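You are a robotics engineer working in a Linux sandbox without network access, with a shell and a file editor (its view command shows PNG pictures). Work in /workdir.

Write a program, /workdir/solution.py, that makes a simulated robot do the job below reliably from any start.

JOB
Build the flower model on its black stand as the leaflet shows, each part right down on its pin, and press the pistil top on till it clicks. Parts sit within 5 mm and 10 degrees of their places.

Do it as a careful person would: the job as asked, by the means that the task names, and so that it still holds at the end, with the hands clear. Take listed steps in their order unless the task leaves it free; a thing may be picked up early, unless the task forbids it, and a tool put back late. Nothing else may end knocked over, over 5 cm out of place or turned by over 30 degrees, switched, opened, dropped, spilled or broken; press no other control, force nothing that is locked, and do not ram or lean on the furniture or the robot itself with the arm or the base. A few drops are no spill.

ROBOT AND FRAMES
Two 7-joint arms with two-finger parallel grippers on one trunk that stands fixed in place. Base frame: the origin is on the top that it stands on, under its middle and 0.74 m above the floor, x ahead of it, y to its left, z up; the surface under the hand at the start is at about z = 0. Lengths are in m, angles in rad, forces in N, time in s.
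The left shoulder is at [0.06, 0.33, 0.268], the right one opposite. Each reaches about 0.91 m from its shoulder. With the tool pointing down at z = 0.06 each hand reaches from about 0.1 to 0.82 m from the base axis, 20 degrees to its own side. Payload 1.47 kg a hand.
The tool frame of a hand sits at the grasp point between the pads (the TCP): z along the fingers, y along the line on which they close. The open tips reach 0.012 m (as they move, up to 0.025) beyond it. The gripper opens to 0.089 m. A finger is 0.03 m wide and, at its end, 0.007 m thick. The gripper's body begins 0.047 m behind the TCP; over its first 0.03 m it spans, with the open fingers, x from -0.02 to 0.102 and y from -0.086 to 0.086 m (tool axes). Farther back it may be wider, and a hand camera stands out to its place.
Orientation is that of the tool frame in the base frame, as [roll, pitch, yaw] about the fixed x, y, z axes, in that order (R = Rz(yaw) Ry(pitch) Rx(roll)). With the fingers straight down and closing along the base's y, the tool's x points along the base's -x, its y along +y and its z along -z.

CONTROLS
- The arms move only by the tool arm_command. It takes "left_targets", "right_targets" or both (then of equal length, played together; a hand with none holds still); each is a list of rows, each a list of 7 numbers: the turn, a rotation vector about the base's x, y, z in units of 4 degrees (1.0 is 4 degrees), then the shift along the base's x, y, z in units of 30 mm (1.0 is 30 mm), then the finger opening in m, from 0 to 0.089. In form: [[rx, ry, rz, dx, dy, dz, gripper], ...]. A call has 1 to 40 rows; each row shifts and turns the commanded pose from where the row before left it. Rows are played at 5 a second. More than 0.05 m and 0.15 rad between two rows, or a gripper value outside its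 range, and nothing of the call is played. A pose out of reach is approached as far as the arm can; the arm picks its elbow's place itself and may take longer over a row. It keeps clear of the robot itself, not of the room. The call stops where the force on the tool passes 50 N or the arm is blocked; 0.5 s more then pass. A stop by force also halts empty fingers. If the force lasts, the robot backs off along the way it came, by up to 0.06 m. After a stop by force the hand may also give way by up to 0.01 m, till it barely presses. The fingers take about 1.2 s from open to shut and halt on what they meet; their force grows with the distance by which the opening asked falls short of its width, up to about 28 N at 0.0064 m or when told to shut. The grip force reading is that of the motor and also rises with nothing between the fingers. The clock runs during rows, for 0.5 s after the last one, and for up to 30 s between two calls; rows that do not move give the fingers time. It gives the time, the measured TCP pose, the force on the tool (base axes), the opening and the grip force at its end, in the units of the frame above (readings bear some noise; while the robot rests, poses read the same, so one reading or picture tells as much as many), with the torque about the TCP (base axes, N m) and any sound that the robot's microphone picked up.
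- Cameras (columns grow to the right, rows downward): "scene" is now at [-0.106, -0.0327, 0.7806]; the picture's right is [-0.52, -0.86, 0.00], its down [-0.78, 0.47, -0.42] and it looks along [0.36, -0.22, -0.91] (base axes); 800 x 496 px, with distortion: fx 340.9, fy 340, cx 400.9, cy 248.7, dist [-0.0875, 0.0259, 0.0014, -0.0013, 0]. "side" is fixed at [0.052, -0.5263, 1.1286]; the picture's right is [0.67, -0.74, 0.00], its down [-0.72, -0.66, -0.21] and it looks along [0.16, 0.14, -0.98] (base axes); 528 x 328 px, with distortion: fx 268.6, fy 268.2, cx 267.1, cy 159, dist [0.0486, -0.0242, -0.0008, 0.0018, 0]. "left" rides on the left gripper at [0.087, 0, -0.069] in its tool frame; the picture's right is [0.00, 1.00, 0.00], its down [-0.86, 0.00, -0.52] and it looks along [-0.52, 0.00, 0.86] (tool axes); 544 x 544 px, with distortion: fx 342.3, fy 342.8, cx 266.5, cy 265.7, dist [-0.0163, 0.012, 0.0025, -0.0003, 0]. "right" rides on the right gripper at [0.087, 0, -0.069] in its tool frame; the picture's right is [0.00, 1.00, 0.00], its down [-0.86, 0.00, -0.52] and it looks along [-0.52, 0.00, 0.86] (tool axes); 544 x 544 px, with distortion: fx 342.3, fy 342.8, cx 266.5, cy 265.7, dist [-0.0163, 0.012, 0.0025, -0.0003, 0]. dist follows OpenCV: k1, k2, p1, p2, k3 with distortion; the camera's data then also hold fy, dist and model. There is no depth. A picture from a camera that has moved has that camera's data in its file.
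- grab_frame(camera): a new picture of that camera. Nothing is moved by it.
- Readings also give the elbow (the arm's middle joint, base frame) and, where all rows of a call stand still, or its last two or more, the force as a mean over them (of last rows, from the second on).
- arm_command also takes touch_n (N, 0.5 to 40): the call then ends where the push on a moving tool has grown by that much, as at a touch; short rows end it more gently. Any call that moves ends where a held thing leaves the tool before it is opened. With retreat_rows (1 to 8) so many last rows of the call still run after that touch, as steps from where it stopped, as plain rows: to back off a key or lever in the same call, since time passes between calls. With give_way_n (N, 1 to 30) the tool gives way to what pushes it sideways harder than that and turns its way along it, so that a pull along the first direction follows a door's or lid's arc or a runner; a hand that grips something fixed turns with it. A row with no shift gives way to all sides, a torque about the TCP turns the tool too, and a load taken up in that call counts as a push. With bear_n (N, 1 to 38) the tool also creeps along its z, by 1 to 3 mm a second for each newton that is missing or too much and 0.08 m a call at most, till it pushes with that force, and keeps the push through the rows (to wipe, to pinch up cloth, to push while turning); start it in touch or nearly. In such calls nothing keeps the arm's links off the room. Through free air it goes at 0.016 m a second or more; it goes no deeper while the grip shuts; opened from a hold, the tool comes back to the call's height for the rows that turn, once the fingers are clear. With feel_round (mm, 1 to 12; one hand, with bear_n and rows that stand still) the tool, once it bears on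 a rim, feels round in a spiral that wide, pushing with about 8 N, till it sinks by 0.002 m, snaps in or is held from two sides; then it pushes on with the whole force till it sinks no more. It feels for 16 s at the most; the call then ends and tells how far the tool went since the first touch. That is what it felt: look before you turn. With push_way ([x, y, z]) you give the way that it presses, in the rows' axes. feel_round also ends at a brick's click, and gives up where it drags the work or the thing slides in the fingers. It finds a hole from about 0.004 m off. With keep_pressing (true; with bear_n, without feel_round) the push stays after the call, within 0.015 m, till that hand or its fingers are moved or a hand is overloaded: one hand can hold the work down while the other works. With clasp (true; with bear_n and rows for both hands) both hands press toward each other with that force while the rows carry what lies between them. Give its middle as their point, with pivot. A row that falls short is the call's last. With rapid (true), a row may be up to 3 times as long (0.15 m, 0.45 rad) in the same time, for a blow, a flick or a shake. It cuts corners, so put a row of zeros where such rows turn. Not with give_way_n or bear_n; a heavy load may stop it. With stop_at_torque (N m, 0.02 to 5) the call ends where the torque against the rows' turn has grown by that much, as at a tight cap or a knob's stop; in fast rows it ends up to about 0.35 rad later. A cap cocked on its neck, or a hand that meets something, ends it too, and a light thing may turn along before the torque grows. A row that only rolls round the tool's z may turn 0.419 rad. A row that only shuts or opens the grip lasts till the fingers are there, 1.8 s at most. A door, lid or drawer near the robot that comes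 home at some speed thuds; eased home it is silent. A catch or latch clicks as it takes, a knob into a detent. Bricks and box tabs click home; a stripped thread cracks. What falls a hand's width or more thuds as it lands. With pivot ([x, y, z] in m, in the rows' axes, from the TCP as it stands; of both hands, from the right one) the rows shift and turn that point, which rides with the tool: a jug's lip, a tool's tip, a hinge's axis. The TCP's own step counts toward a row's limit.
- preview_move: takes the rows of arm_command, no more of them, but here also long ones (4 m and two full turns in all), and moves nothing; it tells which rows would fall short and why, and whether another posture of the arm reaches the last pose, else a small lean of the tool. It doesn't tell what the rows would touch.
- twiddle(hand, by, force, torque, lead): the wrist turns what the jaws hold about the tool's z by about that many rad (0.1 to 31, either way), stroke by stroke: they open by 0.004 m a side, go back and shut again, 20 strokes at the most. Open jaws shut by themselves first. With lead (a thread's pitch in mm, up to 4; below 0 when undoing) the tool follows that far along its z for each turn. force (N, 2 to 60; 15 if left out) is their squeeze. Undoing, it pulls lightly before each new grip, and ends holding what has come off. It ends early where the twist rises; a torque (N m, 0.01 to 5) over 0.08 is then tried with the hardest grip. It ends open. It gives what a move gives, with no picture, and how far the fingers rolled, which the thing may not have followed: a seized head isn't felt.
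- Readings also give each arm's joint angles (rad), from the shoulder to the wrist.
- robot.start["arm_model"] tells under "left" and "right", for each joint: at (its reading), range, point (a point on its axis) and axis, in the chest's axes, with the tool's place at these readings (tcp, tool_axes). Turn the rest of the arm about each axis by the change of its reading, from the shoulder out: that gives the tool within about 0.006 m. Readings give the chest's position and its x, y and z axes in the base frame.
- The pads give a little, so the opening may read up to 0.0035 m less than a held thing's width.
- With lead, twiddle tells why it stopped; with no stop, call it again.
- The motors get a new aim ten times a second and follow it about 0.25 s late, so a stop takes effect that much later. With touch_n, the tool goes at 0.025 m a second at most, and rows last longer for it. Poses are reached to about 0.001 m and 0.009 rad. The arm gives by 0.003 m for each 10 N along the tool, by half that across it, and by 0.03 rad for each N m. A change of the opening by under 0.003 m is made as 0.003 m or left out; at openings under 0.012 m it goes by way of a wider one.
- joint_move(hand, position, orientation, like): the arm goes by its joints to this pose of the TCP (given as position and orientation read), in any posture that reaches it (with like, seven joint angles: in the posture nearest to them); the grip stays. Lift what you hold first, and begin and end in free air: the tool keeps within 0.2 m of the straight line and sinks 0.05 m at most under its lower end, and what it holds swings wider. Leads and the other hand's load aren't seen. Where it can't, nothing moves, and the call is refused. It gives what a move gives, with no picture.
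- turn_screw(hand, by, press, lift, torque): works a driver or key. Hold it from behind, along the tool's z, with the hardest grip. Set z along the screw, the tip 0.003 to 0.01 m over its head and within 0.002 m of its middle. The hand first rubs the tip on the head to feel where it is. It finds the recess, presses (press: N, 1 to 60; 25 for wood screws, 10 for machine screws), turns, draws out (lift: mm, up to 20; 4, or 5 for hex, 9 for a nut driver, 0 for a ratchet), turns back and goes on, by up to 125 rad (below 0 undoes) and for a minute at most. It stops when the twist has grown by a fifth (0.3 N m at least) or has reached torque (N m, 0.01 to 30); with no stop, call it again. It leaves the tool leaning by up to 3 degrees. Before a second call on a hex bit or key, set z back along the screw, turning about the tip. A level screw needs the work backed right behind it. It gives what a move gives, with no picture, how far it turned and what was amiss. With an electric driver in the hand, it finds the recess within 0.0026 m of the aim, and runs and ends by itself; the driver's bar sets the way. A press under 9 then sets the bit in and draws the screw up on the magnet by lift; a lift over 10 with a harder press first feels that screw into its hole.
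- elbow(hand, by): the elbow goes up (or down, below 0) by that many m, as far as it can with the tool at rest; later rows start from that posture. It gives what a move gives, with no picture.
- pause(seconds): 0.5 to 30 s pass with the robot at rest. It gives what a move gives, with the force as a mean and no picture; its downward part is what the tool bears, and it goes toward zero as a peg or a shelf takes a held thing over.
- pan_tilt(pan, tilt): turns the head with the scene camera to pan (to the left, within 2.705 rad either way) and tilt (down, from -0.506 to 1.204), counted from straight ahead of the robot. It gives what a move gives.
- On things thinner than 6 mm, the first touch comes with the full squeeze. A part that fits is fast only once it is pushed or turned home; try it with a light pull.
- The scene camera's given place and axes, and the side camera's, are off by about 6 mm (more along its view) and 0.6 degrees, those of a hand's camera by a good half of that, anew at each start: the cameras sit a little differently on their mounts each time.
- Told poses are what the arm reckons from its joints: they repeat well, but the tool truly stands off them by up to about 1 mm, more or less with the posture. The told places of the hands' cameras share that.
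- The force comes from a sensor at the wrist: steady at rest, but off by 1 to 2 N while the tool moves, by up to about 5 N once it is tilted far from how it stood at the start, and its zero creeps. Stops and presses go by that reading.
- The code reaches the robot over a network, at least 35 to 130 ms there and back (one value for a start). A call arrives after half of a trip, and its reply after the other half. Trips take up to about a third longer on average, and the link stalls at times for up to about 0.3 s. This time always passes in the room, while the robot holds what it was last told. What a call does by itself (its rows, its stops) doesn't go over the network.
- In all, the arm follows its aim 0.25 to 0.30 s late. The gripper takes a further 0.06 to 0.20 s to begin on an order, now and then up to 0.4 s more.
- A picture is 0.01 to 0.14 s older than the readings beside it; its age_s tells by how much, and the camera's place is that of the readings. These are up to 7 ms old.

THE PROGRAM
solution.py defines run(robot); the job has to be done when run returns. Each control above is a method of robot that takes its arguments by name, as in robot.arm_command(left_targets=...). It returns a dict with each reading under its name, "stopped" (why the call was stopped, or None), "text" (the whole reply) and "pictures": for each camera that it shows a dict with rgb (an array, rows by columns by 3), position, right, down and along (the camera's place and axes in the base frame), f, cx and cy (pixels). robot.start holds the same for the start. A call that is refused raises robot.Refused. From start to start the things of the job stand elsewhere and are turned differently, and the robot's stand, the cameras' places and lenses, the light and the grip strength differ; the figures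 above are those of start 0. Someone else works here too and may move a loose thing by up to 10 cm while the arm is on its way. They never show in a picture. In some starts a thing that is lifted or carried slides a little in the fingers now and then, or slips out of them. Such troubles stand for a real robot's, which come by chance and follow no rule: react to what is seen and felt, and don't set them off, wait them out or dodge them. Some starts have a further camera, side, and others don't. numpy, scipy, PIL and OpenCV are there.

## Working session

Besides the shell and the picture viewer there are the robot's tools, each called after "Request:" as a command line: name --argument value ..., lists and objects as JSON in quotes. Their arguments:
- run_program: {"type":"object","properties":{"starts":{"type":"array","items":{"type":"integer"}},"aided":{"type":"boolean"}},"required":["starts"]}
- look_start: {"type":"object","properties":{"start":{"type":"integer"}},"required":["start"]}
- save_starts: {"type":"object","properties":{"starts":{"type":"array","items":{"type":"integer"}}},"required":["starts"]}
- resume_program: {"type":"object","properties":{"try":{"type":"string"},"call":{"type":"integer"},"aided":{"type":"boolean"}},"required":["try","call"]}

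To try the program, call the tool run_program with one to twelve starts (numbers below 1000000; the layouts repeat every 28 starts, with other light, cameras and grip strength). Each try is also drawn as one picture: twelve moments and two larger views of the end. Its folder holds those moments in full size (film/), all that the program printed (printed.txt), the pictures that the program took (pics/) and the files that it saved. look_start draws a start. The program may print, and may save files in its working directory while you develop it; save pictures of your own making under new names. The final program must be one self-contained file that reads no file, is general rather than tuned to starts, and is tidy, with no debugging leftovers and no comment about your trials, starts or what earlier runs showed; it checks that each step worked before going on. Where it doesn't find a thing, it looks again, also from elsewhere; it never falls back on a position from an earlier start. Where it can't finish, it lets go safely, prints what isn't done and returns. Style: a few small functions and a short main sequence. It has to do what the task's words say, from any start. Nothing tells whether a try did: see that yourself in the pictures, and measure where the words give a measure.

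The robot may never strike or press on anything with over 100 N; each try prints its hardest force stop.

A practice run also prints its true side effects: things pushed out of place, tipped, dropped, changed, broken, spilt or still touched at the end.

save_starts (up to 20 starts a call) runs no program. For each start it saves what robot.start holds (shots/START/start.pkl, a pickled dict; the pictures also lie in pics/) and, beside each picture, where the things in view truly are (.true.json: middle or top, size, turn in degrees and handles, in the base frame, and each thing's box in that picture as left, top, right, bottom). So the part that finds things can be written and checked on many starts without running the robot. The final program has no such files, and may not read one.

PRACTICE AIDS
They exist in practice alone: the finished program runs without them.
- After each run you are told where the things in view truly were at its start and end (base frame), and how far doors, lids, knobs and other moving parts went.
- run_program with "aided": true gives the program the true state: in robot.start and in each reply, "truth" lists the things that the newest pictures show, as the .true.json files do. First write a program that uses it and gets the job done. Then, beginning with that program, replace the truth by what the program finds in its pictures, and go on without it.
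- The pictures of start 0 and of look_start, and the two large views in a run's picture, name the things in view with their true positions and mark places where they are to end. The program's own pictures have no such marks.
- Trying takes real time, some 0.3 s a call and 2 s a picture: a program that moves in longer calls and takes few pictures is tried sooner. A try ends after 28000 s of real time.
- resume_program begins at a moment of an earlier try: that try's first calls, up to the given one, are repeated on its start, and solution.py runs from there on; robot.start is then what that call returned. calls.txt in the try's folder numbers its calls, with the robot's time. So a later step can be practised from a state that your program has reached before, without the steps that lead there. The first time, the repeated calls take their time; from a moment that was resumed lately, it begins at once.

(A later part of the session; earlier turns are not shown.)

```bash
cd /workdir; cat src/f_grasp.py
```

```text
# ---------------------------------------------------------------- grasps

def rim_pinches(x, half_width, z, slope, curl):
    """Pads on the two faces of a blade, from either rim."""
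    return [((x, side * half_width, z), turn("y", -slope * DEG) @ turn("x", side * (curl - 90) * DEG), 1.5) for side in (1, -1)]


ACROSS, ALONG = pose(), turn("z", np.pi / 2)
CORNER_PINCHES = [((-4, 0, 10.5), turn("x", roll * DEG), 2) for roll in (-90, -60, -46, 46, 60, 90)]
PINCHES = {  # a point between the pads (mm), the closing line's turn from the part's y, a cost
    "leaf": [((45, 0, 36), ACROSS, 0), ((-1, 0, 18), ACROSS, 0.2), ((0, 0, 6), ALONG, 0.8),
             *rim_pinches(48, 22, 37, 4, 10), *CORNER_PINCHES],
    "sepal": [((-1, 0, 18), ACROSS, 0), ((26, 0, 31), ACROSS, 0.3), ((28, 0, 17.5), ALONG, 0.8), ((0, 0, 6), ALONG, 0.8),
              *rim_pinches(30, 12, 31, 3, 14), *CORNER_PINCHES],
    "petal": [((57, 0, 42), turn("z", yaw * DEG), abs(yaw) / 80) for yaw in (0, -18, 18, -32, 32)]
    + [((-1, 0, 20), ACROSS, 0.4), *rim_pinches(56, 39, 43.5, 22, 3)],
    "cup": [((0, 0, 14), ACROSS, 0)],
    "core": [((0, 0, 21), ACROSS, 0), ((0, 0, 12), ACROSS, 0), ((0, 0, 12), turn("x", np.pi / 2), 1)],
    "pistil": [((0, 0, 66), ACROSS, 0), ((0, 0, 1), ACROSS, 1), ((0, 0, 42), ACROSS, 1)],
    "stamen": [((0, 0, 57), ACROSS, 0), ((0, 0, 9), ACROSS, 1), ((0, 0, 32), ACROSS, 1)]}
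OFFSETS = grid(np.arange(-12, 13, 3), [0], [4, 6.5, 9, 12]) * MM
GAPS, GAP_COSTS = np.array([1, 2, 3, 5]) * MM, np.array([np.inf, 2.5, 1.0, 0.3, 0])
LOOSE, SNUG = 0.011, 0.0055
BACK, LIFT = 0.045, 0.048


def hand_boxes(opening):
    """Boxes (low corner, high corner) that cover the hand's half at y > 0."""
    y, z = opening / 2 / MM, tip_reach(opening) / MM
    return MM * np.array([
        (-15, y, z - 41, 15, y + 7, z), (-9, y + 7, z - 45, 9, y + 14.5, z - 6),
        (-17, y + 1, z - 60, 17, y + 31, z - 37), (-11, 0, -90, 11, 60 + 0.63 * y, z - 57),
        (-26, 0, -100, 34, 57, -43), (-44, 0, -260, 44, 55, -100), (-60, 0, -128, 0, 21, -82),
        (70, 0, -105, 119, 20, -56), (30, 0, -140, 95, 20, -82)]).reshape(-1, 2, 3)


def sweep_boxes(width, opening, way):
    """Boxes that cover all that the hand sweeps as it comes some way in at one opening and closes to a width."""
    both = np.array([hand_boxes(width), hand_boxes(opening)])
    return np.stack([both[:, :, 0].min(0) - (0, 0, way), both[:, :, 1].max(0)], 1)


@cache
def hand_skin(width, opening):
    """Points on the sides and ends of those boxes."""
    points = []
    for (low, high), step in zip(sweep_boxes(width, opening, BACK), (3, 4, 7, 7, 9, 12, 9, 9, 12)):
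        inside = grid(*[np.linspace(a, b, 2 + int((b - a) / MM / step)) for a, b in zip(low, high)])
        points.append(inside[((inside == low) | (inside == high)).any(1) & (inside[:, 2] > low[2])])
    points = np.vstack(points)
    return np.vstack([points, points * (1, -1, 1)]).astype(np.float32)


def gap_cost(boxes, points):
    """The cost of how near some points, in the tool's frame, come to the hand's boxes."""
    points = np.array([points[:, 0], np.abs(points[:, 1]), points[:, 2]], np.float32)
    boxes = boxes.astype(np.float32)[..., None]
    outside = np.maximum(np.maximum(boxes[:, 0] - points, points - boxes[:, 1]), 0)
    return GAP_COSTS[np.searchsorted(GAPS, np.sqrt(np.square(outside).sum(1).min()))]


class Grasp:
    """The tool's pose in a part's frame and the width that it holds."""

    def __init__(self, T, width, cost=0.0, plays=((SNUG, 0.0),)):
        self.T, self.width, self.cost, self.plays = T, width, cost, plays


def close_on(kind, tips):
    """The grasp that fingertips at a pose in a part's frame close to, or None if it is unsound."""
    points = SHAPES[kind].points
    x, y, z = apply(inv(tips), points).T
    inside = np.minimum(np.minimum(0.015 - np.abs(x), 0.036 + z), -z)
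    between = inside > -0.0012
    low, high = y[between].min(initial=1), y[between].max(initial=-1)
    width = high - low
    if not 0.002 < width < WIDE - SNUG:
        return None
    sides = [between & (np.abs(y - end) < 0.0005) for end in (low, high)]
    margin = min(inside[side].max() for side in sides)
    skew = norm(np.c_[x, z][sides[0], None] - np.c_[x, z][sides[1]]).min() / width
    if kind in BLADED and width < 0.009:
        margin, skew = inside.max() - 0.004, 0 if width < 0.0063 else 1
    T = tips @ shift(0, (low + high) / 2, -tip_reach(width))
    points, sweep = apply(inv(T), points), [(0, 0, -BACK), (0, 0, 0)]
    if margin < 0.0028 or skew > 0.25 or np.isinf(gap_cost(hand_boxes(width)[1:], points)):
        return None
    plays = [(play, gap_cost(hand_boxes(min(width + play, WIDE)) + sweep, points)) for play in (LOOSE, SNUG)]
    return Grasp(T, width, 1.5 * max(0, 1 - margin / 0.011) ** 2, plays)


@cache
def grasp_options(kind):
    """Fingertip poses around a part's pinches, their costs, and a function that closes on one of them."""
    tips, costs = [], []
    for (point, line, cost), lean, flip in product(PINCHES[kind], range(-180, 180, 12), (0, np.pi)):
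        base = pose(p=np.array(point) * MM) @ line @ turn("y", np.pi + lean * DEG) @ turn("z", flip)
        unseen = 0.25 * base[0, 0] * (kind in BLADED)
        tips += [base @ pose(p=offset) for offset in OFFSETS]
        costs += list(cost + unseen + 15 * np.abs(OFFSETS[:, 0]) + 25 * (0.012 - OFFSETS[:, 2]))
    return np.array(tips), np.array(costs), cache(lambda i: close_on(kind, tips[i]))


# ---------------------------------------------------------------- planning

RESTS = {  # roll and pitch in which a part lies steady on the table or from which it tips upright, and a cost
    "leaf": [(0, 18, 0), (46, 15, 2), (-46, 15, 2), (0, -40, 3), (80, 0, 4), (-80, 0, 4)],
    "sepal": [(0, 16, 0), (76, 0, 2), (-76, 0, 2), (0, -40, 3), (88, 0, 3), (-88, 0, 3)],
    "petal": [(0, 32, 0), (0, -25, 3), (0, 105, 4), (80, 0, 4), (-80, 0, 4)],
    "pistil": [(0, 0, 0), (0, 96, 0)], "core": [(0, 0, 0), (0, 90, 2)],
    "cup": [(0, 0, 0), (0, 40, 3), (0, 84, 4)], "stamen": [(0, 92, 0), (0, 0, 0)]}
KEEP_OFF = (0.05, 0.11, 0.15), (0.076, 0.068, 0.062)  # heights, and how far the robot keeps its hands off a column there
Plan = namedtuple("Plan", "arm grasp play source end posture out lift")


def cheapest(entries, *stages):
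    """Best-first search: each stage turns an item into further items at further costs."""
    order = count()
    heap = [(cost, next(order), 0, item) for cost, item in entries]
    heapify(heap)
    while heap:
        cost, _, stage, item = heappop(heap)
        if stage == len(stages):
            return item
        for more, further in stages[stage](*item):
            if more < np.inf:
                heappush(heap, (cost + more, next(order), stage + 1, further))
    return None


def alike(kind, T):
    """The poses that a part's symmetry makes the same; for a lying one, those with y level."""
    if kind in BLADED:
        return [T]
    if abs(T[2, 2]) > 0.9:
        poses = [T @ turn("z", yaw * DEG) for yaw in range(0, 360, 15)]
    else:
        poses = [T @ turn("z", np.arctan2(T[2, 1], T[2, 0]) + yaw) for yaw in (0, np.pi)]
    if kind == "core":
        poses += [each @ shift(z=2 * SHAPES[kind].centre[2]) @ turn("y", np.pi) for each in poses]
    return poses


class Planner:
    """Finds how one part can be taken and put down among all else, which it knows as a height map."""

    def __init__(self, cell, part, ghosts=()):
        self.cell, self.part, self.room, self.under, self.leeway = cell, part, cell.room(part), None, 0.001
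        self.corner, self.size = np.float32([-0.3, -1.2]), (1100, 2200)
        points = np.vstack([thing.points for thing in [*cell.others(part), *ghosts]])
        heights = np.zeros(self.size, np.float32)
        np.maximum.at(heights.ravel(), self.cells(points), points[:, 2].astype(np.float32))
        brushes = [cv2.getStructuringElement(cv2.MORPH_ELLIPSE, (round(2 * gap / MM) + 1,) * 2) for gap in GAPS]
        self.heights = [cv2.dilate(heights, brush).ravel() + gap for brush, gap in zip(brushes, GAPS.astype(np.float32))]
        self.bare = heights.ravel()

    def cells(self, points):
        i, j = np.clip((points[:, :2] - self.corner) * 1000 + 0.5, 0, np.array(self.size) - 1).astype(int).T
        return i * self.size[1] + j

    def hand_cost(self, T, grasp, play, grazing=np.inf):
        """The cost of the tightest spot as the hand takes the part at T or lets it go there."""
        skin = hand_skin(round(grasp.width, 3), round(min(grasp.width + play, WIDE), 3))
        points = apply((T @ grasp.T).astype(np.float32), skin)
        cells = self.cells(points)
        cost = GAP_COSTS[sum((heights[cells] < points[:, 2]).all() for heights in self.heights)]
        if (self.bare[cells] < points[:, 2] + 0.0015).all():
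            cost = min(cost, grazing)
        for column in self.cell.fixtures[1:]:
            if cost < np.inf and norm((T - column.T)[:2, 3]) < 0.3:
                gap = (norm(points[:, :2] - column.T[:2, 3]) - np.interp(points[:, 2], *KEEP_OFF)).min()
                cost += np.inf if gap < self.leeway else 10 * ramp(gap, 0.004, -0.008)
        return cost

    def pull_cost(self, T, grasp, play):
        """The cost of reaching in under things for the part at T and of drawing it out the same way."""
        tool, opening = T @ grasp.T, min(grasp.width + play, WIDE)
        skin = apply(tool, hand_skin(round(grasp.width, 3), round(opening, 3)))
        cost = GAP_COSTS[np.searchsorted(GAPS, skin[:, 2].min())]
        if np.isinf(cost) or (self.under.query(skin[::7], distance_upper_bound=0.001)[0] < 1).any():
            return np.inf
        cost = max(cost, gap_cost(sweep_boxes(grasp.width, opening, 2.5 * BACK), apply(inv(tool), self.under.data)))
        if np.isinf(cost):
            return cost
        swept = apply(T, self.part.shape.points[::2]) - np.arange(0.008, 0.1, 0.005)[:, None, None] * tool[:3, 2]
        return cost + 0.1 * (self.under.query(swept, distance_upper_bound=0.002)[0] < 1).sum()

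    def lift(self, tool, laden=False):
        """The step by which the part comes off its place."""
        return shift(z=LIFT) if laden or self.under is None else pose(p=(0, 0, 0.002) - BACK * tool[:3, 2])

    def access(self, arm, T, grasp, laden):
        """The cost of reaching T from free air, the posture to start from, and the step between the two."""
        tool = T @ grasp.T
        load = apply(inv(grasp.T), self.part.shape.samples[:40 if laden else 0])
        away = unit(min(((tool - thing.T)[:3, 3] * (1, 1, 0) for thing in self.cell.fixtures), key=norm))
        lift = self.lift(tool, laden)
        ends = [tool @ shift(z=-BACK), lift @ tool][::-1 if laden else 1]
        steps = [0.065 * unit(lift[:3, 3]), 0.06 * away + (0, 0, 0.05), 0.09 * away + (0, 0, 0.015)]
        for extra, step in enumerate(steps if laden or self.under is None else steps[:1]):
            out = pose(p=step)
            posture, cost = arm.postures([out @ ends[0], tool, out @ ends[1]], self.room, load)
            if posture is not None:
                return 0.6 * cost + 0.3 * extra + self.doubt(arm, tool) + laden * self.blindness(T, tool), posture, out
        return np.inf, None, None

    def doubt(self, arm, tool):
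        """The cost of a tool pose that is like those at which something has gone wrong."""
        return sum((3 if other is arm else 1.5) * ramp(norm(untwist(inv(T) @ tool) * (15, 15, 15, 1, 1, 1)), 0.8, 0.2)
                   for other, T in self.cell.mishaps)

    def blindness(self, T, tool):
        """The cost of a poor view of the part and of what is under it as it comes down to T."""
        eye = shift(z=0.02) @ tool @ MOUNT
        ray = np.linspace(T[:3, 3] + (0, 0, 0.046), eye[:3, 3], 40)
        return 1.5 * (self.heights[-1][self.cells(ray)] > ray[:, 2]).any() + 2 * ramp(eye[2, 2], -0.5, 0)

    def on_seats(self):
        """The poses on the free seats, with their costs."""
        kind = self.part.kind
        return [(T, 0) for seat in self.cell.free_seats(kind) for T in alike(kind, self.cell.stand.T @ seat)[:24]]

    def on_table(self, rests):
        """Poses on free spots of the table, from which the part can be taken anew, with their costs."""
        shape, spots = self.part.shape, grid(np.arange(0.04, 0.57, 0.02), self.cell.stand.T[1, 3] + np.arange(-0.4, 0.45, 0.02))
        taken = np.vstack([self.room.data, self.part.points] + [thing.points for thing in self.cell.flower()])
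        free = cKDTree(taken[:, :2]).query(spots)[0] - shape.radius
        near = norm(spots[:, None] - [thing.T[:2, 3] for thing in self.cell.fixtures]).min(1)
        costs = (norm(spots - self.cell.stand.T[:2, 3]) + 20 * np.maximum(0.06 - free, 0)
                 + 25 * np.maximum(0.25 - near, 0) + np.where(free > 0.015, 0, np.inf))
        poses = []
        for _ in range(6):
            spot, cost = spots[costs.argmin()], costs.min()
            costs[norm(spots - spot) < 0.15] = np.inf
            for (roll, pitch, more), yaw, drop in product(rests, range(0, 360, 45), (0, 0.004)):
                R = turn("z", yaw * DEG) @ turn("y", pitch * DEG) @ turn("x", roll * DEG)
                centre, lowest = apply(R, [shape.centre])[0], apply(R, shape.vertices)[:, 2].min()
                poses.append((shift(*(spot - centre[:2]), drop - lowest) @ R, cost + more + 400 * drop))
        return poses

    def transfer(self, T, targets, lean=100, suits=lambda T: True):
        """The best plan to get the part from T to one of the targets, with the hand's lean there limited, or None."""
        sources, ends = alike(self.part.kind, T), [T for T, _ in targets]
        tips, costs, closed = grasp_options(self.part.kind)
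        taking, setting = lean_costs(sources, tips), lean_costs(ends, tips, lean) + [cost for _, cost in targets]
        least, reach = setting.min(1), {}
        totals = taking + (costs + least)[:, None]

        def reach_cost(arm, i, T, laden):
            key = arm, i // len(OFFSETS), id(T), laden
            if key not in reach:
                reach[key] = self.access(arm, T, closed(i), laden)[0] - 0.6
            return reach[key]

        @cache
        def free_ends(i):
            found = ((setting[i, m] + self.hand_cost(ends[m], closed(i), SNUG) - least[i], m)
                     for m in setting[i].argsort() if setting[i, m] < np.inf)
            return sorted(islice((each for each in found if each[0] < np.inf), 36))

        def takes(i, k):
            if closed(i) is None:
                return []
            rate = self.hand_cost if self.under is None else self.pull_cost
            cost, play = min((cost + rate(sources[k], closed(i), play), play) for play, cost in closed(i).plays)
            return [(closed(i).cost + cost - 0.3, (i, k, play))]

        def fits(i, k, play):
            return [(cost - 0.1, (i, k, play)) for cost, _ in free_ends(i)[:1]]

        def comes(i, k, play):
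            return [(reach_cost(arm, i, sources[k], False), (arm, i, k, play)) for arm in self.cell.arms]

        def sets(arm, i, k, play):
            return [(cost - free_ends(i)[0][0], (arm, i, k, play, m)) for cost, m in free_ends(i)]

        def goes(arm, i, k, play, m):
            return [(reach_cost(arm, i, ends[m], True), (arm, closed(i), play, sources[k], m))]

        def holds(arm, grasp, play, source, m):
            cost, posture, out = self.access(arm, source, grasp, False)
            if cost + self.access(arm, ends[m], grasp, True)[0] == np.inf or not suitable(m):
                return []
            return [(-9, Plan(arm, grasp, play, source, ends[m], posture, out, self.lift(source @ grasp.T)))]

        suitable = cache(lambda m: suits(ends[m]))
        return cheapest([(totals[i, k], (i, k)) for i, k in np.argwhere(totals < np.inf)], takes, fits, comes, sets, goes, holds)

    def direct(self, T=None):
        """A transfer to a free seat with the hand not far from upright."""
        return self.transfer(self.part.T if T is None else T, self.on_seats(), lean=66)

    def sideways(self):
        """A transfer to a free seat with the hand at any lean."""
        return self.transfer(self.part.T, self.on_seats())

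    def detour(self):
        """A transfer to a pose on the table from which the part goes straight to a seat."""
        rests, tests = [rest for rest in RESTS[self.part.kind] if rest[2] == 0], count()
        return self.transfer(self.part.T, self.on_table(rests), suits=lambda T: next(tests) < 30 and self.direct(T))

    def aside(self):
        """A transfer to any free spot."""
        return self.transfer(self.part.T, self.on_table(RESTS[self.part.kind]))

    def pull_out(self):
        """A transfer to any free spot for a part that lies under the flower or in it."""
        if norm(self.part.centre - self.cell.stand.centre) > 0.24:
            return None
        points = np.vstack([thing.points for thing in self.cell.others(self.part)])
        self.under = cKDTree(thinned(points[norm(points - self.part.centre) < 0.3], 0.004))
        return self.aside()

    def squeeze(self):
        """A transfer to any free spot that tries how near to a column the robot lets its hand come."""
        self.leeway = -0.009
        return self.aside()

    def ending(self, arm, targets):
        """The best target for the part as it is held, with the posture and the step that lead there."""
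        grasp = arm.grasp

        def goes(T):
            cost, posture, out = self.access(arm, T, grasp, True)
            return [(cost - 1, (T, posture, out))]

        leans = lean_costs([T for T, _ in targets], (grasp.T @ shift(z=tip_reach(grasp.width)))[None])[0]
        return cheapest([(cost + lean, (T,)) for (T, cost), lean in zip(targets, leans) if cost + lean < np.inf],
                        lambda T: [(self.hand_cost(T, grasp, SNUG, 8), (T,))], goes)

    def pressing(self):
        """The best way to set the shut fingertips on the part, right over its pin: arm, posture, step out, tool pose."""
        kind, points = self.part.kind, self.part.shape.points
        top = shift(z=points[norm(points[:, :2]) < 0.005, 2].max())
        tips = [top @ pointing_down(0)]
        if kind in BLADED:
            tips = [top @ shift(0.003) @ pointing_down(0, -lean * DEG) @ shift(0.0136) @ turn("z", flip)
                    for lean in (15, 24) for flip in (0, np.pi)]

        def goes(arm, T, grasp):
            cost, posture, out = self.access(arm, T, grasp, False)
            return [(cost, (arm, posture, out, T @ grasp.T))]

        ways = product(self.cell.arms, alike(kind, self.part.T)[:24:3], [Grasp(T @ shift(z=-tip_reach(0)), 0) for T in tips])
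        return cheapest([(0, way) for way in ways], lambda *way: [(self.hand_cost(*way[1:], 0), way)], goes)


def lean_costs(poses, tips, limit=100):
    """The cost of the hand's lean, for each fingertip pose on a part at each of its poses."""
    up = np.einsum("kj,ijl->lik", np.array(poses)[:, 2], tips)
    lowest = up[3] - 0.015 * np.abs(up[0]) - 0.012 * np.abs(up[1])
    return np.where((-up[2] > np.cos(limit * DEG)) & (lowest > 0), 3.4 * (1 + up[2]), np.inf)
```

```bash
cd /workdir; cat src/d_arm.py src/e_cell.py
```

```text
# ---------------------------------------------------------------- arms

HAND_BALLS = MM * np.array([
    (0, 0, -240, 50), (0, 0, -185, 45), (0, -18, -135, 44), (0, 18, -135, 44), (4, -28, -80, 38),
    (4, 28, -80, 38), (95, 0, -81, 24), (62, 0, -110, 18), (-40, 0, -105, 26), (0, -62, -58, 28),
    (0, 62, -58, 28), (0, -36, -12, 28), (0, 36, -12, 28), (0, 0, 5, 28)])
WRIST_BALL, HAND_BALL = 11, 15
MARGINS = (0.04, 0.025, 0.025, 0.02)
TRUNK_BALLS = np.array([(0, 0, z, 0.05) for z in np.arange(0.0, 0.7, 0.05)] + [(-0.06, 0, 0.76, 0.13)])


def spin(axis, angles):
    K = np.cross(np.eye(3), axis)
    a = angles[..., None, None]
    return np.eye(3) + np.sin(a) * K + (1 - np.cos(a)) * (K @ K)


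def turned(R, v):
    return (R @ v[..., None])[..., 0]


def angle_about(axis, u, v):
    return np.arctan2(np.cross(u, v) @ axis, (u * v).sum(-1) - (u @ axis) * (v @ axis))


def two_angles(first, second, u, v, branch):
    """Turns about two square axes that take u to v; NaN where there are none."""
    a, b = v @ first, u @ second
    with np.errstate(invalid="ignore"):
        c = branch * np.sqrt((u * u).sum(-1) - a * a - b * b)
    mid = a[..., None] * first + b[..., None] * second + c[..., None] * np.cross(first, second)
    return angle_about(first, mid, v), angle_about(second, u, mid)


class Chain:
    """Kinematics of one arm, with balls that cover its links."""

    def __init__(self, start, hand):
        model, chest = start["arm_model"][hand], np.array(start["chest position"])
        self.at, self.limits = np.array(model["at"]), np.array(model["range"])
        self.points, self.axes = model["point"] + chest, unit(np.array(model["axis"]))
        axes = Rotation.from_matrix(np.transpose(model["tool_axes"])).as_matrix()
        self.tool = pose(axes, model["tcp"] + chest)
        self.shoulder, _, top, elbow, wrist = self.points[:5]
        w, up = self.axes, unit(top - self.shoulder)
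        back = w[4] * np.sign(w[4] @ (elbow - wrist))
        balls = [(0, self.shoulder + side * 0.05 * w[1], 0.058) for side in (-1, 1)]
        balls += [(1, self.shoulder + 0.1 * up + side * 0.04 * w[1], 0.052) for side in (-1, 1)]
        balls += [(1, self.shoulder + 0.18 * up, 0.058), (2, self.shoulder + 0.25 * up, 0.055)]
        balls += [(2, elbow + side * 0.045 * w[3], 0.056) for side in (-1, 1)]
        balls += [(3, (wrist + 0.2 * back + elbow) / 2, 0.07), (3, wrist + 0.18 * back, 0.055)]
        balls += [(4, wrist + 0.09 * back, 0.06)]
        balls += [(4, wrist + side * 0.035 * w[5], 0.05) for side in (-1, 1)]
        balls += [(6, apply(self.tool, [ball[:3]])[0], ball[3]) for ball in HAND_BALLS]
        self.links, self.centres, self.radii = (np.array(column) for column in zip(*balls))

    def frames(self, q):
        """How far each link has moved from the model's posture, for a stack of postures."""
        frames = np.zeros(q.shape + (4, 4))
        for i in range(7):
            R = spin(self.axes[i], q[..., i] - self.at[i])
            step = frames[..., i, :, :]
            step[..., :3, :3], step[..., :3, 3], step[..., 3, 3] = R, self.points[i] - R @ self.points[i], 1
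            if i:
                frames[..., i, :, :] = frames[..., i - 1, :, :] @ step
        return frames

    def forward(self, q):
        """Tool poses and ball centres for a stack of postures."""
        frames = self.frames(q)
        links = frames[..., self.links, :3, :]
        return frames[..., 6, :, :] @ self.tool, turned(links[..., :3], self.centres) + links[..., 3]

    def inverse(self, T, samples=48):
        """Postures for a stack of tool poses, by last joint and branch; NaN where none is."""
        w, (shoulder, _, _, elbow, wrist, _, flange) = self.axes, self.points
        d7 = np.linspace(*self.limits[6] * 0.94, samples)[:, None, None] - self.at[6]
        G = (T @ inv(self.tool))[:, None, None, None]
        R = G[..., :3, :3] @ spin(w[6], -d7)
        centre = G[..., :3, :3] @ flange + G[..., :3, 3] + R @ (wrist - flange)
        reach, fore, upper = shoulder - centre, wrist - elbow, shoulder - elbow
        bend = angle_about(w[3], fore, upper)
        with np.errstate(invalid="ignore"):
            inner = np.arccos((fore @ fore + upper @ upper - norm(reach) ** 2)
                              / (2 * norm(fore) * norm(upper)))
        d4 = bend - np.sign(bend) * inner
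        d5, d6 = two_angles(w[4], w[5], turned(np.swapaxes(R, -1, -2), reach),
                            spin(w[3], -d4) @ upper - fore, np.array([[1], [-1]]))
        R = R @ spin(w[5], -d6) @ spin(w[4], -d5) @ spin(w[3], -d4)
        d1, d2 = two_angles(w[0], w[1], w[2], R @ w[2], np.array([1, -1]))
        d3 = angle_about(w[2], w[1], spin(w[1], -d2) @ spin(w[0], -d1) @ R @ w[1])
        q = np.stack(np.broadcast_arrays(d1, d2, d3, d4, d5, d6, d7), -1) + self.at
        middle = self.limits.mean(1)
        q = (q - middle + np.pi) % (2 * np.pi) - np.pi + middle
        return q.reshape(len(T), -1, 7)

    def slack(self, q):
        """How far a posture is from its nearest joint limit or from a stretched elbow."""
        ends = np.minimum(q - self.limits[:, 0], self.limits[:, 1] - q).min(-1)
        return np.minimum(ends, q[..., 3] - 0.55)


class Arm:
    """One arm: its readings, its commanded pose and its safe ways through the room."""

    def __init__(self, robot, hand, readings):
        self.robot, self.hand, self.readings = robot, hand, readings
        self.chain = Chain(robot.start, hand)
        self.column = np.array([(*self.chain.shoulder[:2], z, 0.054) for z in (0.02, 0.08, 0.14, 0.2)])
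        self.aim, self.asked, self.camera = self.tool, WIDE, Camera()
        self.other, self.rest, self.bulk, self.wall = None, None, self.balls(), 0.64
        self.refused, self.part, self.grasp = np.zeros((0, 7)), None, None

    def read(self, name):
        return np.array(self.readings[f"{self.hand}_{name}"])

    @property
    def posture(self):
        return self.read("joint angles")

    @property
    def opening(self):
        return float(self.read("opening"))

    @property
    def tool(self):
        return pose(Rotation.from_euler("xyz", self.read("orientation")).as_matrix(), self.read("position"))

    def call(self, control, **arguments):
        reply = getattr(self.robot, control)(**arguments)
        self.readings.update(reply)
        return reply

    def move(self, T, opening=None, stride=0.03, **options):
        """Goes straight to a tool pose. Tells whether it got there without a stop."""
        self.asked = self.asked if opening is None else float(np.clip(opening, 0, WIDE))
        way = T[:3, 3] - self.aim[:3, 3]
        swing = Rotation.from_matrix(T[:3, :3] @ self.aim[:3, :3].T).as_rotvec()
        count = int(np.clip(np.ceil(max(norm(way) / stride, norm(swing) / 0.12)), 1, 40))
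        row = [*(swing / count / (4 * DEG)).tolist(), *(way / count / 0.03).tolist(), self.asked]
        stopped = self.call("arm_command", **{f"{self.hand}_targets": [row] * count}, **options)["stopped"]
        if stopped:
            share = np.clip((self.tool - self.aim)[:3, 3] @ way / (way @ way + 1e-12), 0, 1)
            T = pose(Rotation.from_rotvec(share * swing).as_matrix() @ self.aim[:3, :3],
                     self.aim[:3, 3] + share * way)
        astray = norm((self.tool - T)[:3, 3]) > 0.006
        if astray: log("  ASTRAY", (self.tool - T)[:3, 3] / MM, self.readings["text"][:300].replace("\n", " | "))  #D
        if astray or "blocked" in (stopped or ""):
            self.refused = np.vstack([self.refused, self.posture])
        self.aim = self.tool if astray else T
        return not (stopped or astray)

    def feel(self, depth, **options):
        """Goes down by some depth in a call in which the robot finds the tool's way by touch."""
        count = max(3, round(depth / 0.0007))
        rows = [[0, 0, 0, 0, 0, float(-depth / count / 0.03), self.asked]] * count
        self.call("arm_command", **{f"{self.hand}_targets": rows}, **options)
        self.aim = self.tool

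    def grip(self, opening):
        if opening != self.asked:
            self.move(self.aim, opening)

    def holds(self):
        """Tells whether something is between the fingers, once they have had time to close."""
        self.call("pause", seconds=1.5)
        return self.opening > 0.001

    @property
    def load(self):
        """Points on what the hand holds, in the tool's frame."""
        return apply(inv(self.grasp.T), self.part.shape.samples[:40]) if self.part else np.zeros((0, 3))

    def picture(self):
        picture = self.call("grab_frame", camera=self.hand)["pictures"][self.hand]
        return View(self.camera, picture, self.read("position"), self.opening)

    def balls(self):
        """Centres and radii of the whole arm as it stands."""
        return np.vstack([np.c_[self.chain.forward(self.posture)[1], self.chain.radii], self.column])

    def clearances(self, q, room, load, with_hand=True):
        """The gaps of each posture to the room, to the rest of the robot, to itself and to refused postures."""
        tool, centres = self.chain.forward(q)
        radii = self.chain.radii
        if with_hand:
            centres = np.concatenate([centres, apply(tool, load)], -2)
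            radii = np.r_[radii, np.full(len(load), 0.012)]

        def gaps(mine, balls):
            apart = norm(centres[:, mine, None] - balls[..., None, :, :3])
            return (apart - radii[mine, None] - balls[..., None, :, 3]).min((1, 2))

        outer = slice(4, None if with_hand else HAND_BALL)
        free = np.minimum(room.query(centres[:, outer], distance_upper_bound=0.15)[0],
                          np.minimum(centres[:, outer, 2], self.wall - centres[:, outer, 0])) - radii[outer]
        upper = np.concatenate([centres[:, :6], np.broadcast_to(radii[:6, None], (len(q), 6, 1))], -1)
        own = np.minimum(gaps(slice(WRIST_BALL, outer.stop), self.column), gaps(slice(WRIST_BALL, None), upper) - 0.005)
        own = np.minimum(own + 0.02 * (not with_hand), gaps(slice(WRIST_BALL, HAND_BALL), upper) + 0.004)
        refused = np.abs(q[:, None] - self.refused)[..., 1:6].max(2).min(1, initial=9)
        return np.c_[free.min(1), gaps(outer, np.vstack([TRUNK_BALLS, self.other.bulk + (0, 0, 0, 0.012)])),
                     own, 0.3 * (refused - 0.1)]

    def postures(self, path, room, load=None):
        """The best posture for the first of some tool poses that also serves the rest, and its cost."""
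        q, load = self.chain.inverse(np.array(path)), self.load if load is None else load
        slack = self.chain.slack(q).min(0)
        fit = (slack > 0.08) & (np.abs(np.diff(q, axis=0)).max((0, 2), initial=0) < 1.5)
        q, slack = q[:, fit], slack[fit]
        elbow = self.chain.forward(q[0])[1][:, 6:8, 2].mean(1) - self.chain.shoulder[2]
        travel = np.abs(q[0] - self.posture) @ [1, 1, 0.6, 1, 0.8, 0.6, 0.3]
        costs = (0.12 * travel + 3 * np.maximum(0.35 - slack, 0) + 5 * np.maximum(0.24 - elbow, 0)
                 + 0.15 * np.abs(q[0, :, 2]))
        best = None, np.inf
        for some in np.split(costs.argsort(), [8, 32]):
            if len(some) and costs[some[0]] < best[1] - 0.2:
                gap = np.min([self.clearances(each[some], room, load, not i) for i, each in enumerate(q)], axis=(0, 2))
                totals = np.where(gap > 0.008, costs[some] + 30 * np.maximum(0.035 - gap, 0), np.inf)
                if totals.min() < best[1]:
                    best = q[0, some[totals.argmin()]], totals.min()
        return best

    def route(self, goal, room):
        """Postures between which straight joint moves lead clear from here to the goal."""
        ends, random, load = np.array([self.posture, goal]), np.random.default_rng(len(self.refused)), self.load
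        least = self.clearances(ends, room, load) - 0.003

        def toward(a, b, growth):
            """The farthest free posture on the way from a to b; the margins grow away from the ends."""
            steps = np.linspace(a, b, 2 + int(np.abs(b - a).max() / 0.05))
            margins = (least + growth * np.abs(steps[:, None] - ends).max(2, keepdims=True)).min(1)
            blocked = (self.clearances(steps, room, load) < np.minimum(margins, MARGINS)).any(1)
            return steps[max(0, blocked.argmax() - 3)] if blocked.any() else b

        trees, via = [[[ends[0]]], [[ends[1]]]], ends[0]
        for attempt in range(1500):
            growth = max(0.01, 0.06 / (1 + attempt / 80))
            for tree in trees[::-1 if attempt % 2 else 1]:
                branch = min(tree, key=lambda branch: norm(branch[-1] - via))
                via = toward(branch[-1], via, growth)
                tree.append(branch + [via])
            if np.array_equal(trees[0][-1][-1], trees[1][-1][-1]):
                break
            stray = random.normal(0, 1, 7) * random.random() * min(1, 0.3 + attempt / 100)
            via = np.clip(ends[0] + random.random() * (ends[1] - ends[0]) + stray, *(self.chain.limits + (0.15, -0.15)).T)
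        else:
            self.refused = np.vstack([self.refused, goal])
            raise Trouble(f"no free way for the {self.hand} arm")
        way, short = trees[0][-1] + trees[1][-1][-2::-1], [0]
        while short[-1] < len(way) - 1:
            short.append(next((i for i in range(len(way) - 1, short[-1] + 1, -1)
                               if toward(way[short[-1]], way[i], growth) is way[i]), short[-1] + 1))
        return [way[i] for i in short]

    def pieces(self, start, goal):
        """The ends of the pieces of a straight joint move, each short enough to keep the tool near a line."""
        places = self.chain.forward(np.linspace(start, goal, 15))[0][:, :3, 3]
        off_line = norm(places - np.linspace(places[0], places[-1], 15)).max()
        if off_line > 0.12 or places[:, 2].min() < min(places[0, 2], places[-1, 2]) - 0.025:
            return self.pieces(start, (start + goal) / 2) + self.pieces((start + goal) / 2, goal)
        return [goal]

    def swing(self, start, goal):
        """Moves by the joints, in shorter steps if a long one is refused. Tells whether it came to that posture."""
        T = self.chain.forward(goal)[0]
        try:
            self.call("joint_move", hand=self.hand, position=T[:3, 3].tolist(), like=goal.tolist(),
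                      orientation=Rotation.from_matrix(T[:3, :3]).as_euler("xyz").tolist())
        except self.robot.Refused:
            if np.abs(goal - start).max() > 0.12:
                return self.swing(start, (start + goal) / 2) and self.swing((start + goal) / 2, goal)
            self.refused = np.vstack([self.refused, goal])
            log("  BLACKLIST", np.round(goal, 2).tolist())  #D
            return False
        self.aim = T if norm((self.tool - T)[:3, 3]) < 0.006 else self.tool
        if self.aim is not T:
            raise Lost(f"the {self.hand} arm was stopped on its way")
        if np.abs(self.posture - goal).max() > 0.25: log("  DEVIATION", np.round(self.posture - goal, 2).tolist(), np.round(goal, 2).tolist())  #D
        return np.abs(self.posture - goal).max() < 0.3

    def travel(self, goal, room):
        """Goes through free air to a posture."""
        for _ in range(6):
            way = self.route(goal, room)
            way = way[:1] + [posture for start, end in pairwise(way) for posture in self.pieces(start, end)]
            all(self.swing(start, end) for start, end in pairwise(way))
            if np.allclose(self.aim, self.chain.forward(goal)[0]):
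                return
            if self.clearances(goal[None], room, self.load).min() < 0:
                break
        raise Trouble(f"the {self.hand} arm doesn't take that way")


# ---------------------------------------------------------------- the work place

def aimed(eye, target, heading):
    """The tool pose whose camera looks from eye to target, with the fingers on the side of `heading`."""
    along, side = unit(np.subtract(target, eye)), np.array([np.cos(heading), np.sin(heading), 0])
    down = unit(side - (side @ along) * along)
    return pose(np.c_[np.cross(down, along), down, along], eye) @ inv(MOUNT)


class Cell:
    """The arms and all that is known of the things on the table."""

    def __init__(self, robot):
        readings = dict(robot.start)
        self.arms = left, right = [Arm(robot, hand, readings) for hand in ("left", "right")]
        left.other, right.other = right, left
        self.things, self.stand, self.surveys, self.mishaps = [], None, 0, []
        self.fixtures = [Thing("trunk", pose())] + [Thing("column", shift(*arm.chain.shoulder[:2])) for arm in self.arms]

    def others(self, *left_out):
        return [thing for thing in self.things + self.fixtures if thing not in left_out]

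    def around(self, part, reach):
        """The things that come within reach of a part, the nearest first."""
        tree = cKDTree(part.points)
        gaps = {thing: tree.query(thing.points, distance_upper_bound=reach)[0].min() for thing in self.others(part)}
        return sorted((thing for thing in gaps if gaps[thing] < reach), key=gaps.get)

    def loose(self, kinds=SEATS):
        return [thing for thing in self.things if thing.kind in kinds and thing.loose]

    def seated(self):
        return [thing for thing in self.things if thing.seat is not None]

    def free_seats(self, kind):
        return [seat for seat in SEATS[kind] if not any(part.seat is seat for part in self.things)]

    def flower(self, kinds=SEATS):
        """The parts as they are to sit in the end."""
        return [Thing(kind, self.stand.T @ seat) for kind in kinds for seat in SEATS[kind]]

    def place_stand(self, T):
        """Notes where the stand is, with the parts that sit on it."""
        for thing in self.seated():
            thing.T = T @ inv(self.stand.T) @ thing.T
        self.stand.T = T

    def room(self, *left_out):
        """The points that the arms keep off; a cautious guess as long as nothing is known."""
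        if not self.things:
            return cKDTree(np.vstack([grid(np.arange(x, 0.7, 0.03), np.arange(y, 1, 0.03), [z])
                                      for x, y, z in ((0.2, -1, 0.12), (0.46, -0.7, 0.2), (0.5, -0.7, 0.29))]))
        return cKDTree(thinned(np.vstack([thing.points for thing in self.others(*left_out, *self.fixtures[1:])]), 0.008))

    def go(self, arm, poses):
        """Brings the tool to the best reachable of some poses."""
        room = self.room()
        goal, _ = min((arm.postures([T], room) for T in poses), key=lambda found: found[1])
        if goal is None:
            raise Trouble(f"the {arm.hand} arm doesn't reach there")
        arm.travel(goal, room)

    def park(self, arm):
        """Takes an arm out of the other's way."""
        if arm.rest is None:
            place = (0.12, 0.7 * np.sign(arm.chain.shoulder[1]), 0.38)
            self.go(arm, [pose(p=place) @ pointing_down(heading) for heading in np.arange(8) * np.pi / 4])
            arm.rest, arm.bulk = arm.posture, arm.balls()
        elif np.abs(arm.posture - arm.rest).max() > 0.15:
            arm.travel(arm.rest, self.room())

    def overview(self, arm, ys, xs):
        """Pictures of a stretch of the table from above."""
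        self.park(arm.other)
        arm.grip(0 if arm.part else WIDE)
        views = []
        for i, y in enumerate(ys):
            for x in xs[::1 if i % 2 else -1]:
                x = max(x, 0.25) if abs(y - arm.chain.shoulder[1]) < 0.11 else x
                with suppress(Trouble):
                    self.go(arm, [aimed((x, y, 0.41), (x, y, 0), heading) for heading in np.arange(12) * np.pi / 6])
                    views.append(arm.picture())
        if arm.camera.mount is MOUNT:
            arm.camera.calibrate(views)
        return views

    def survey(self):
        """Looks over the whole table, each time from other places, and finds all things anew."""
        ys, xs = np.arange(-0.81, 0.6, 0.19) + 0.06 * (self.surveys % 3), (0.16 - 0.05 * (self.surveys % 2), 0.41)
        self.surveys += 1
        views = self.overview(self.arms[1], ys[:4], xs) + self.overview(self.arms[0], ys[4:], xs)
        T = find_stand(views, self.seated(), self.stand and self.stand.T)
        self.stand = self.stand or Thing("stand", T)
        self.place_stand(T)
        furnishings = find_furnishings(views, self.stand)
        for arm in self.arms:
            arm.wall = furnishings["leaflet"].points[:, 0].max() + 0.055
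        near = self.audit() if self.things else []
        known = [self.stand, *furnishings.values(), *self.seated()]
        wanted = [kind for kind in SEATS for _ in self.free_seats(kind)]
        offers = find_parts(views, known, wanted)
        sure = [part for part in offers if part.worth > SURE]
        for floor in (0, 0.02, 0.04, 0.06, 0.08, 0.1) if near else ():
            area = grid(*np.arange(-45, 46) * CELL + self.stand.T[:2, 3:], [floor]).reshape(91, 91, 3)
            offers += find_parts(near, known + sure, lacking(wanted, sure), area)
        self.things = known + choose(offers, wanted)
        log("survey", fmt(self.stand.T), " ".join(f"{t.kind[:3]}{100 * t.worth:.0f}" for t in self.loose()))  #D

    def follow_stand(self, arm):
        """Finds the stand anew around where it was."""
        x, y = self.stand.T[:2, 3]
        views = self.overview(arm, (y - 0.09, y + 0.09), (x - 0.12, x + 0.04))
        self.place_stand(find_stand(views, self.seated(), self.stand.T))
        log("follow", fmt(self.stand.T))  #D

    def stand_in(self, views, part=None):
        """Where close pictures have the stand, or None if they show that it isn't there. `part` may be anywhere."""
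        sight, shape = Sight(views, [part] if part else []), assembly(set(self.seated()) - {part})
        T = sight.fit(shape, self.stand.T, (4, 2, 1.5), (0.001, 0.001, 0.001, 0.002, 0.002, 0.006))
        support, shown = sight.support(shape, T), len(sight.rows(shape, T, 2))
        if support < 0.5 and shown > 100:
            pushed = sight.fit(shape, self.stand.T, (10, 7, 5, 3, 2, 1.5), (0.005, 0.005, 0.0005, 0.002, 0.002, 0.03))
            if sight.support(shape, pushed) > support + 0.04:
                T, support = pushed, sight.support(shape, pushed)
        log("  stand", round(support, 2), shown, fmt(inv(self.stand.T) @ T))  #D
        if support > 0.22 and shown > 50:
            return T
        return self.stand.T if shown < 150 else None

    def seat_in(self, views, seat, part=None):
        """Where close pictures have a place on the stand. What is known of the stand is brought up to date."""
        T = self.stand_in(views, part)
        if T is None:
            raise Lost("the stand is no longer where it was")
        self.place_stand(shift(*T[:2, 3]) @ turn("z", np.arctan2(T[1, 0], T[0, 0])))
        return T @ seat

    def height_on_pin(self, views, part, place):
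        """How far above its place pictures show a part: infinite if it isn't on that pin, NaN if it is hidden."""
        sight = Sight(views, {self.stand, *self.seated()} - {part})
        starts = [shift(z=z) @ place for z in np.arange(5) * 0.004]
        T = max((sight.fit(part.shape, T, (4, 2, 1.5), ON_PIN, T) for T in starts),
                key=lambda T: sight.support(part.shape, T) - 8 * (T - place)[2, 3])
        off, support = untwist(inv(place) @ T), sight.support(part.shape, T)
        log("  on pin", round(support, 2), fmt(inv(place) @ T), part.kind, len(sight.rows(part.shape, place, 2)), views[0].name)  #D
        if support > 0.25 and norm(off[:2]) < 0.003 and norm(off[3:]) < 9 * DEG:
            return off[2]
        return np.inf if len(sight.rows(part.shape, place, 2)) > 20 else np.nan

    def audit(self):
        """Sees from several sides which pins bear a part, and how far down it sits. Gives the pictures."""
        arm = min(self.arms, key=lambda arm: norm(arm.chain.shoulder - self.stand.centre))
        views = list(islice(self.looks(arm, self.stand, 0.27), 4))
        T, kind = self.seat_in(views, pose()), next(filter(self.free_seats, SEATS), None)
        for seat in self.free_seats(kind) if kind else ():
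            part = Thing(kind, T @ seat)
            if colour_share(part, Sight(views, self.seated())) > 0.4 and self.height_on_pin(views, part, part.T) < 0.012:
                part.seat = seat
                self.things.append(part)
        for part in self.seated():
            if part.kind != "core" or self.free_seats("pistil"):
                part.raised = self.height_on_pin(views, part, T @ part.seat)
                if np.isinf(part.raised):
                    self.things.remove(part)
        return views

    def looks(self, arm, subject, distance=0.21):
        """Yields pictures of a thing, each from another side."""
        self.park(arm.other)
        room, target = self.room(), subject.centre
        ways = np.array([apply(turn("z", around * DEG) @ turn("y", off * DEG), [(0, 0, 1)])[0]
                         for off in (12, 38) for around in range(0, 360, 90 if off < 20 else 45)])
        screens = cKDTree(np.vstack([thing.points for thing in self.others(subject)]))
        rays = target + ways[:, None] * np.arange(0.03, distance, 0.006)[:, None]
        penalty = 0.8 * (screens.query(rays, distance_upper_bound=0.008)[0] < 1).any(1)
        for extra in (0, 0.06, 0.12):
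            choices = [(k, aimed(target + (distance + extra) * way, target, heading))
                       for k, way in enumerate(ways) for heading in np.arange(6) * np.pi / 3]
            while True:
                choices.sort(key=lambda choice: penalty[choice[0]] + 0.3 * norm(untwist(inv(arm.tool) @ choice[1])[3:]))
                found = ((k, *arm.postures([T], room)) for k, T in choices if penalty[k] < 5)
                found = list(islice((each for each in found if each[1] is not None), 12))
                if not found:
                    break
                k, goal, _ = min(found, key=lambda each: each[2] + penalty[each[0]])
                arm.travel(goal, room)
                arm.grip(WIDE)
                yield arm.picture()
                penalty += 9 * ramp(ways @ ways[k], np.cos(50 * DEG), np.cos(20 * DEG)) ** 2

    def inspect(self, arm, part):
        """Finds from close by just how a loose part and its neighbours lie. Gives the pictures."""
        looks, views, floor = self.looks(arm, part), [], part.points[:, 2].min() - 0.005
        spot = apply(part.T, part.shape.samples[~pale_samples(part.kind)]).mean(0)
        for more in (2, 2):
            views += islice(looks, more)
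            found = find_part(part.kind, views, spot, floor * (floor > 0.01), self.others(part), [part.T])
            log("  inspect", part.kind, len(views), round(found.worth, 2), "moved", (found.centre - part.centre) / MM, "tilt", round(tiltof(found.T)))  #D
            if found.worth > 0.45:
                break
        if found.worth < 0.25 or any(overlap(found, other) for other in self.others(part) if other.kind == part.kind):
            raise Lost(f"a {part.kind} is no longer where it was")
        part.T = found.T
        for other in self.around(part, 0.06):
            if other.loose or "board" in other.kind:
                sight = Sight(views, self.around(other, 0.06))
                T = sight.fit(other.shape, other.T, (4, 2, 1.5), FLAT if "board" in other.kind else NEARLY)
                other.T = T if sight.support(other.shape, T) > max(0.4, sight.support(other.shape, other.T)) else other.T
        return views
```

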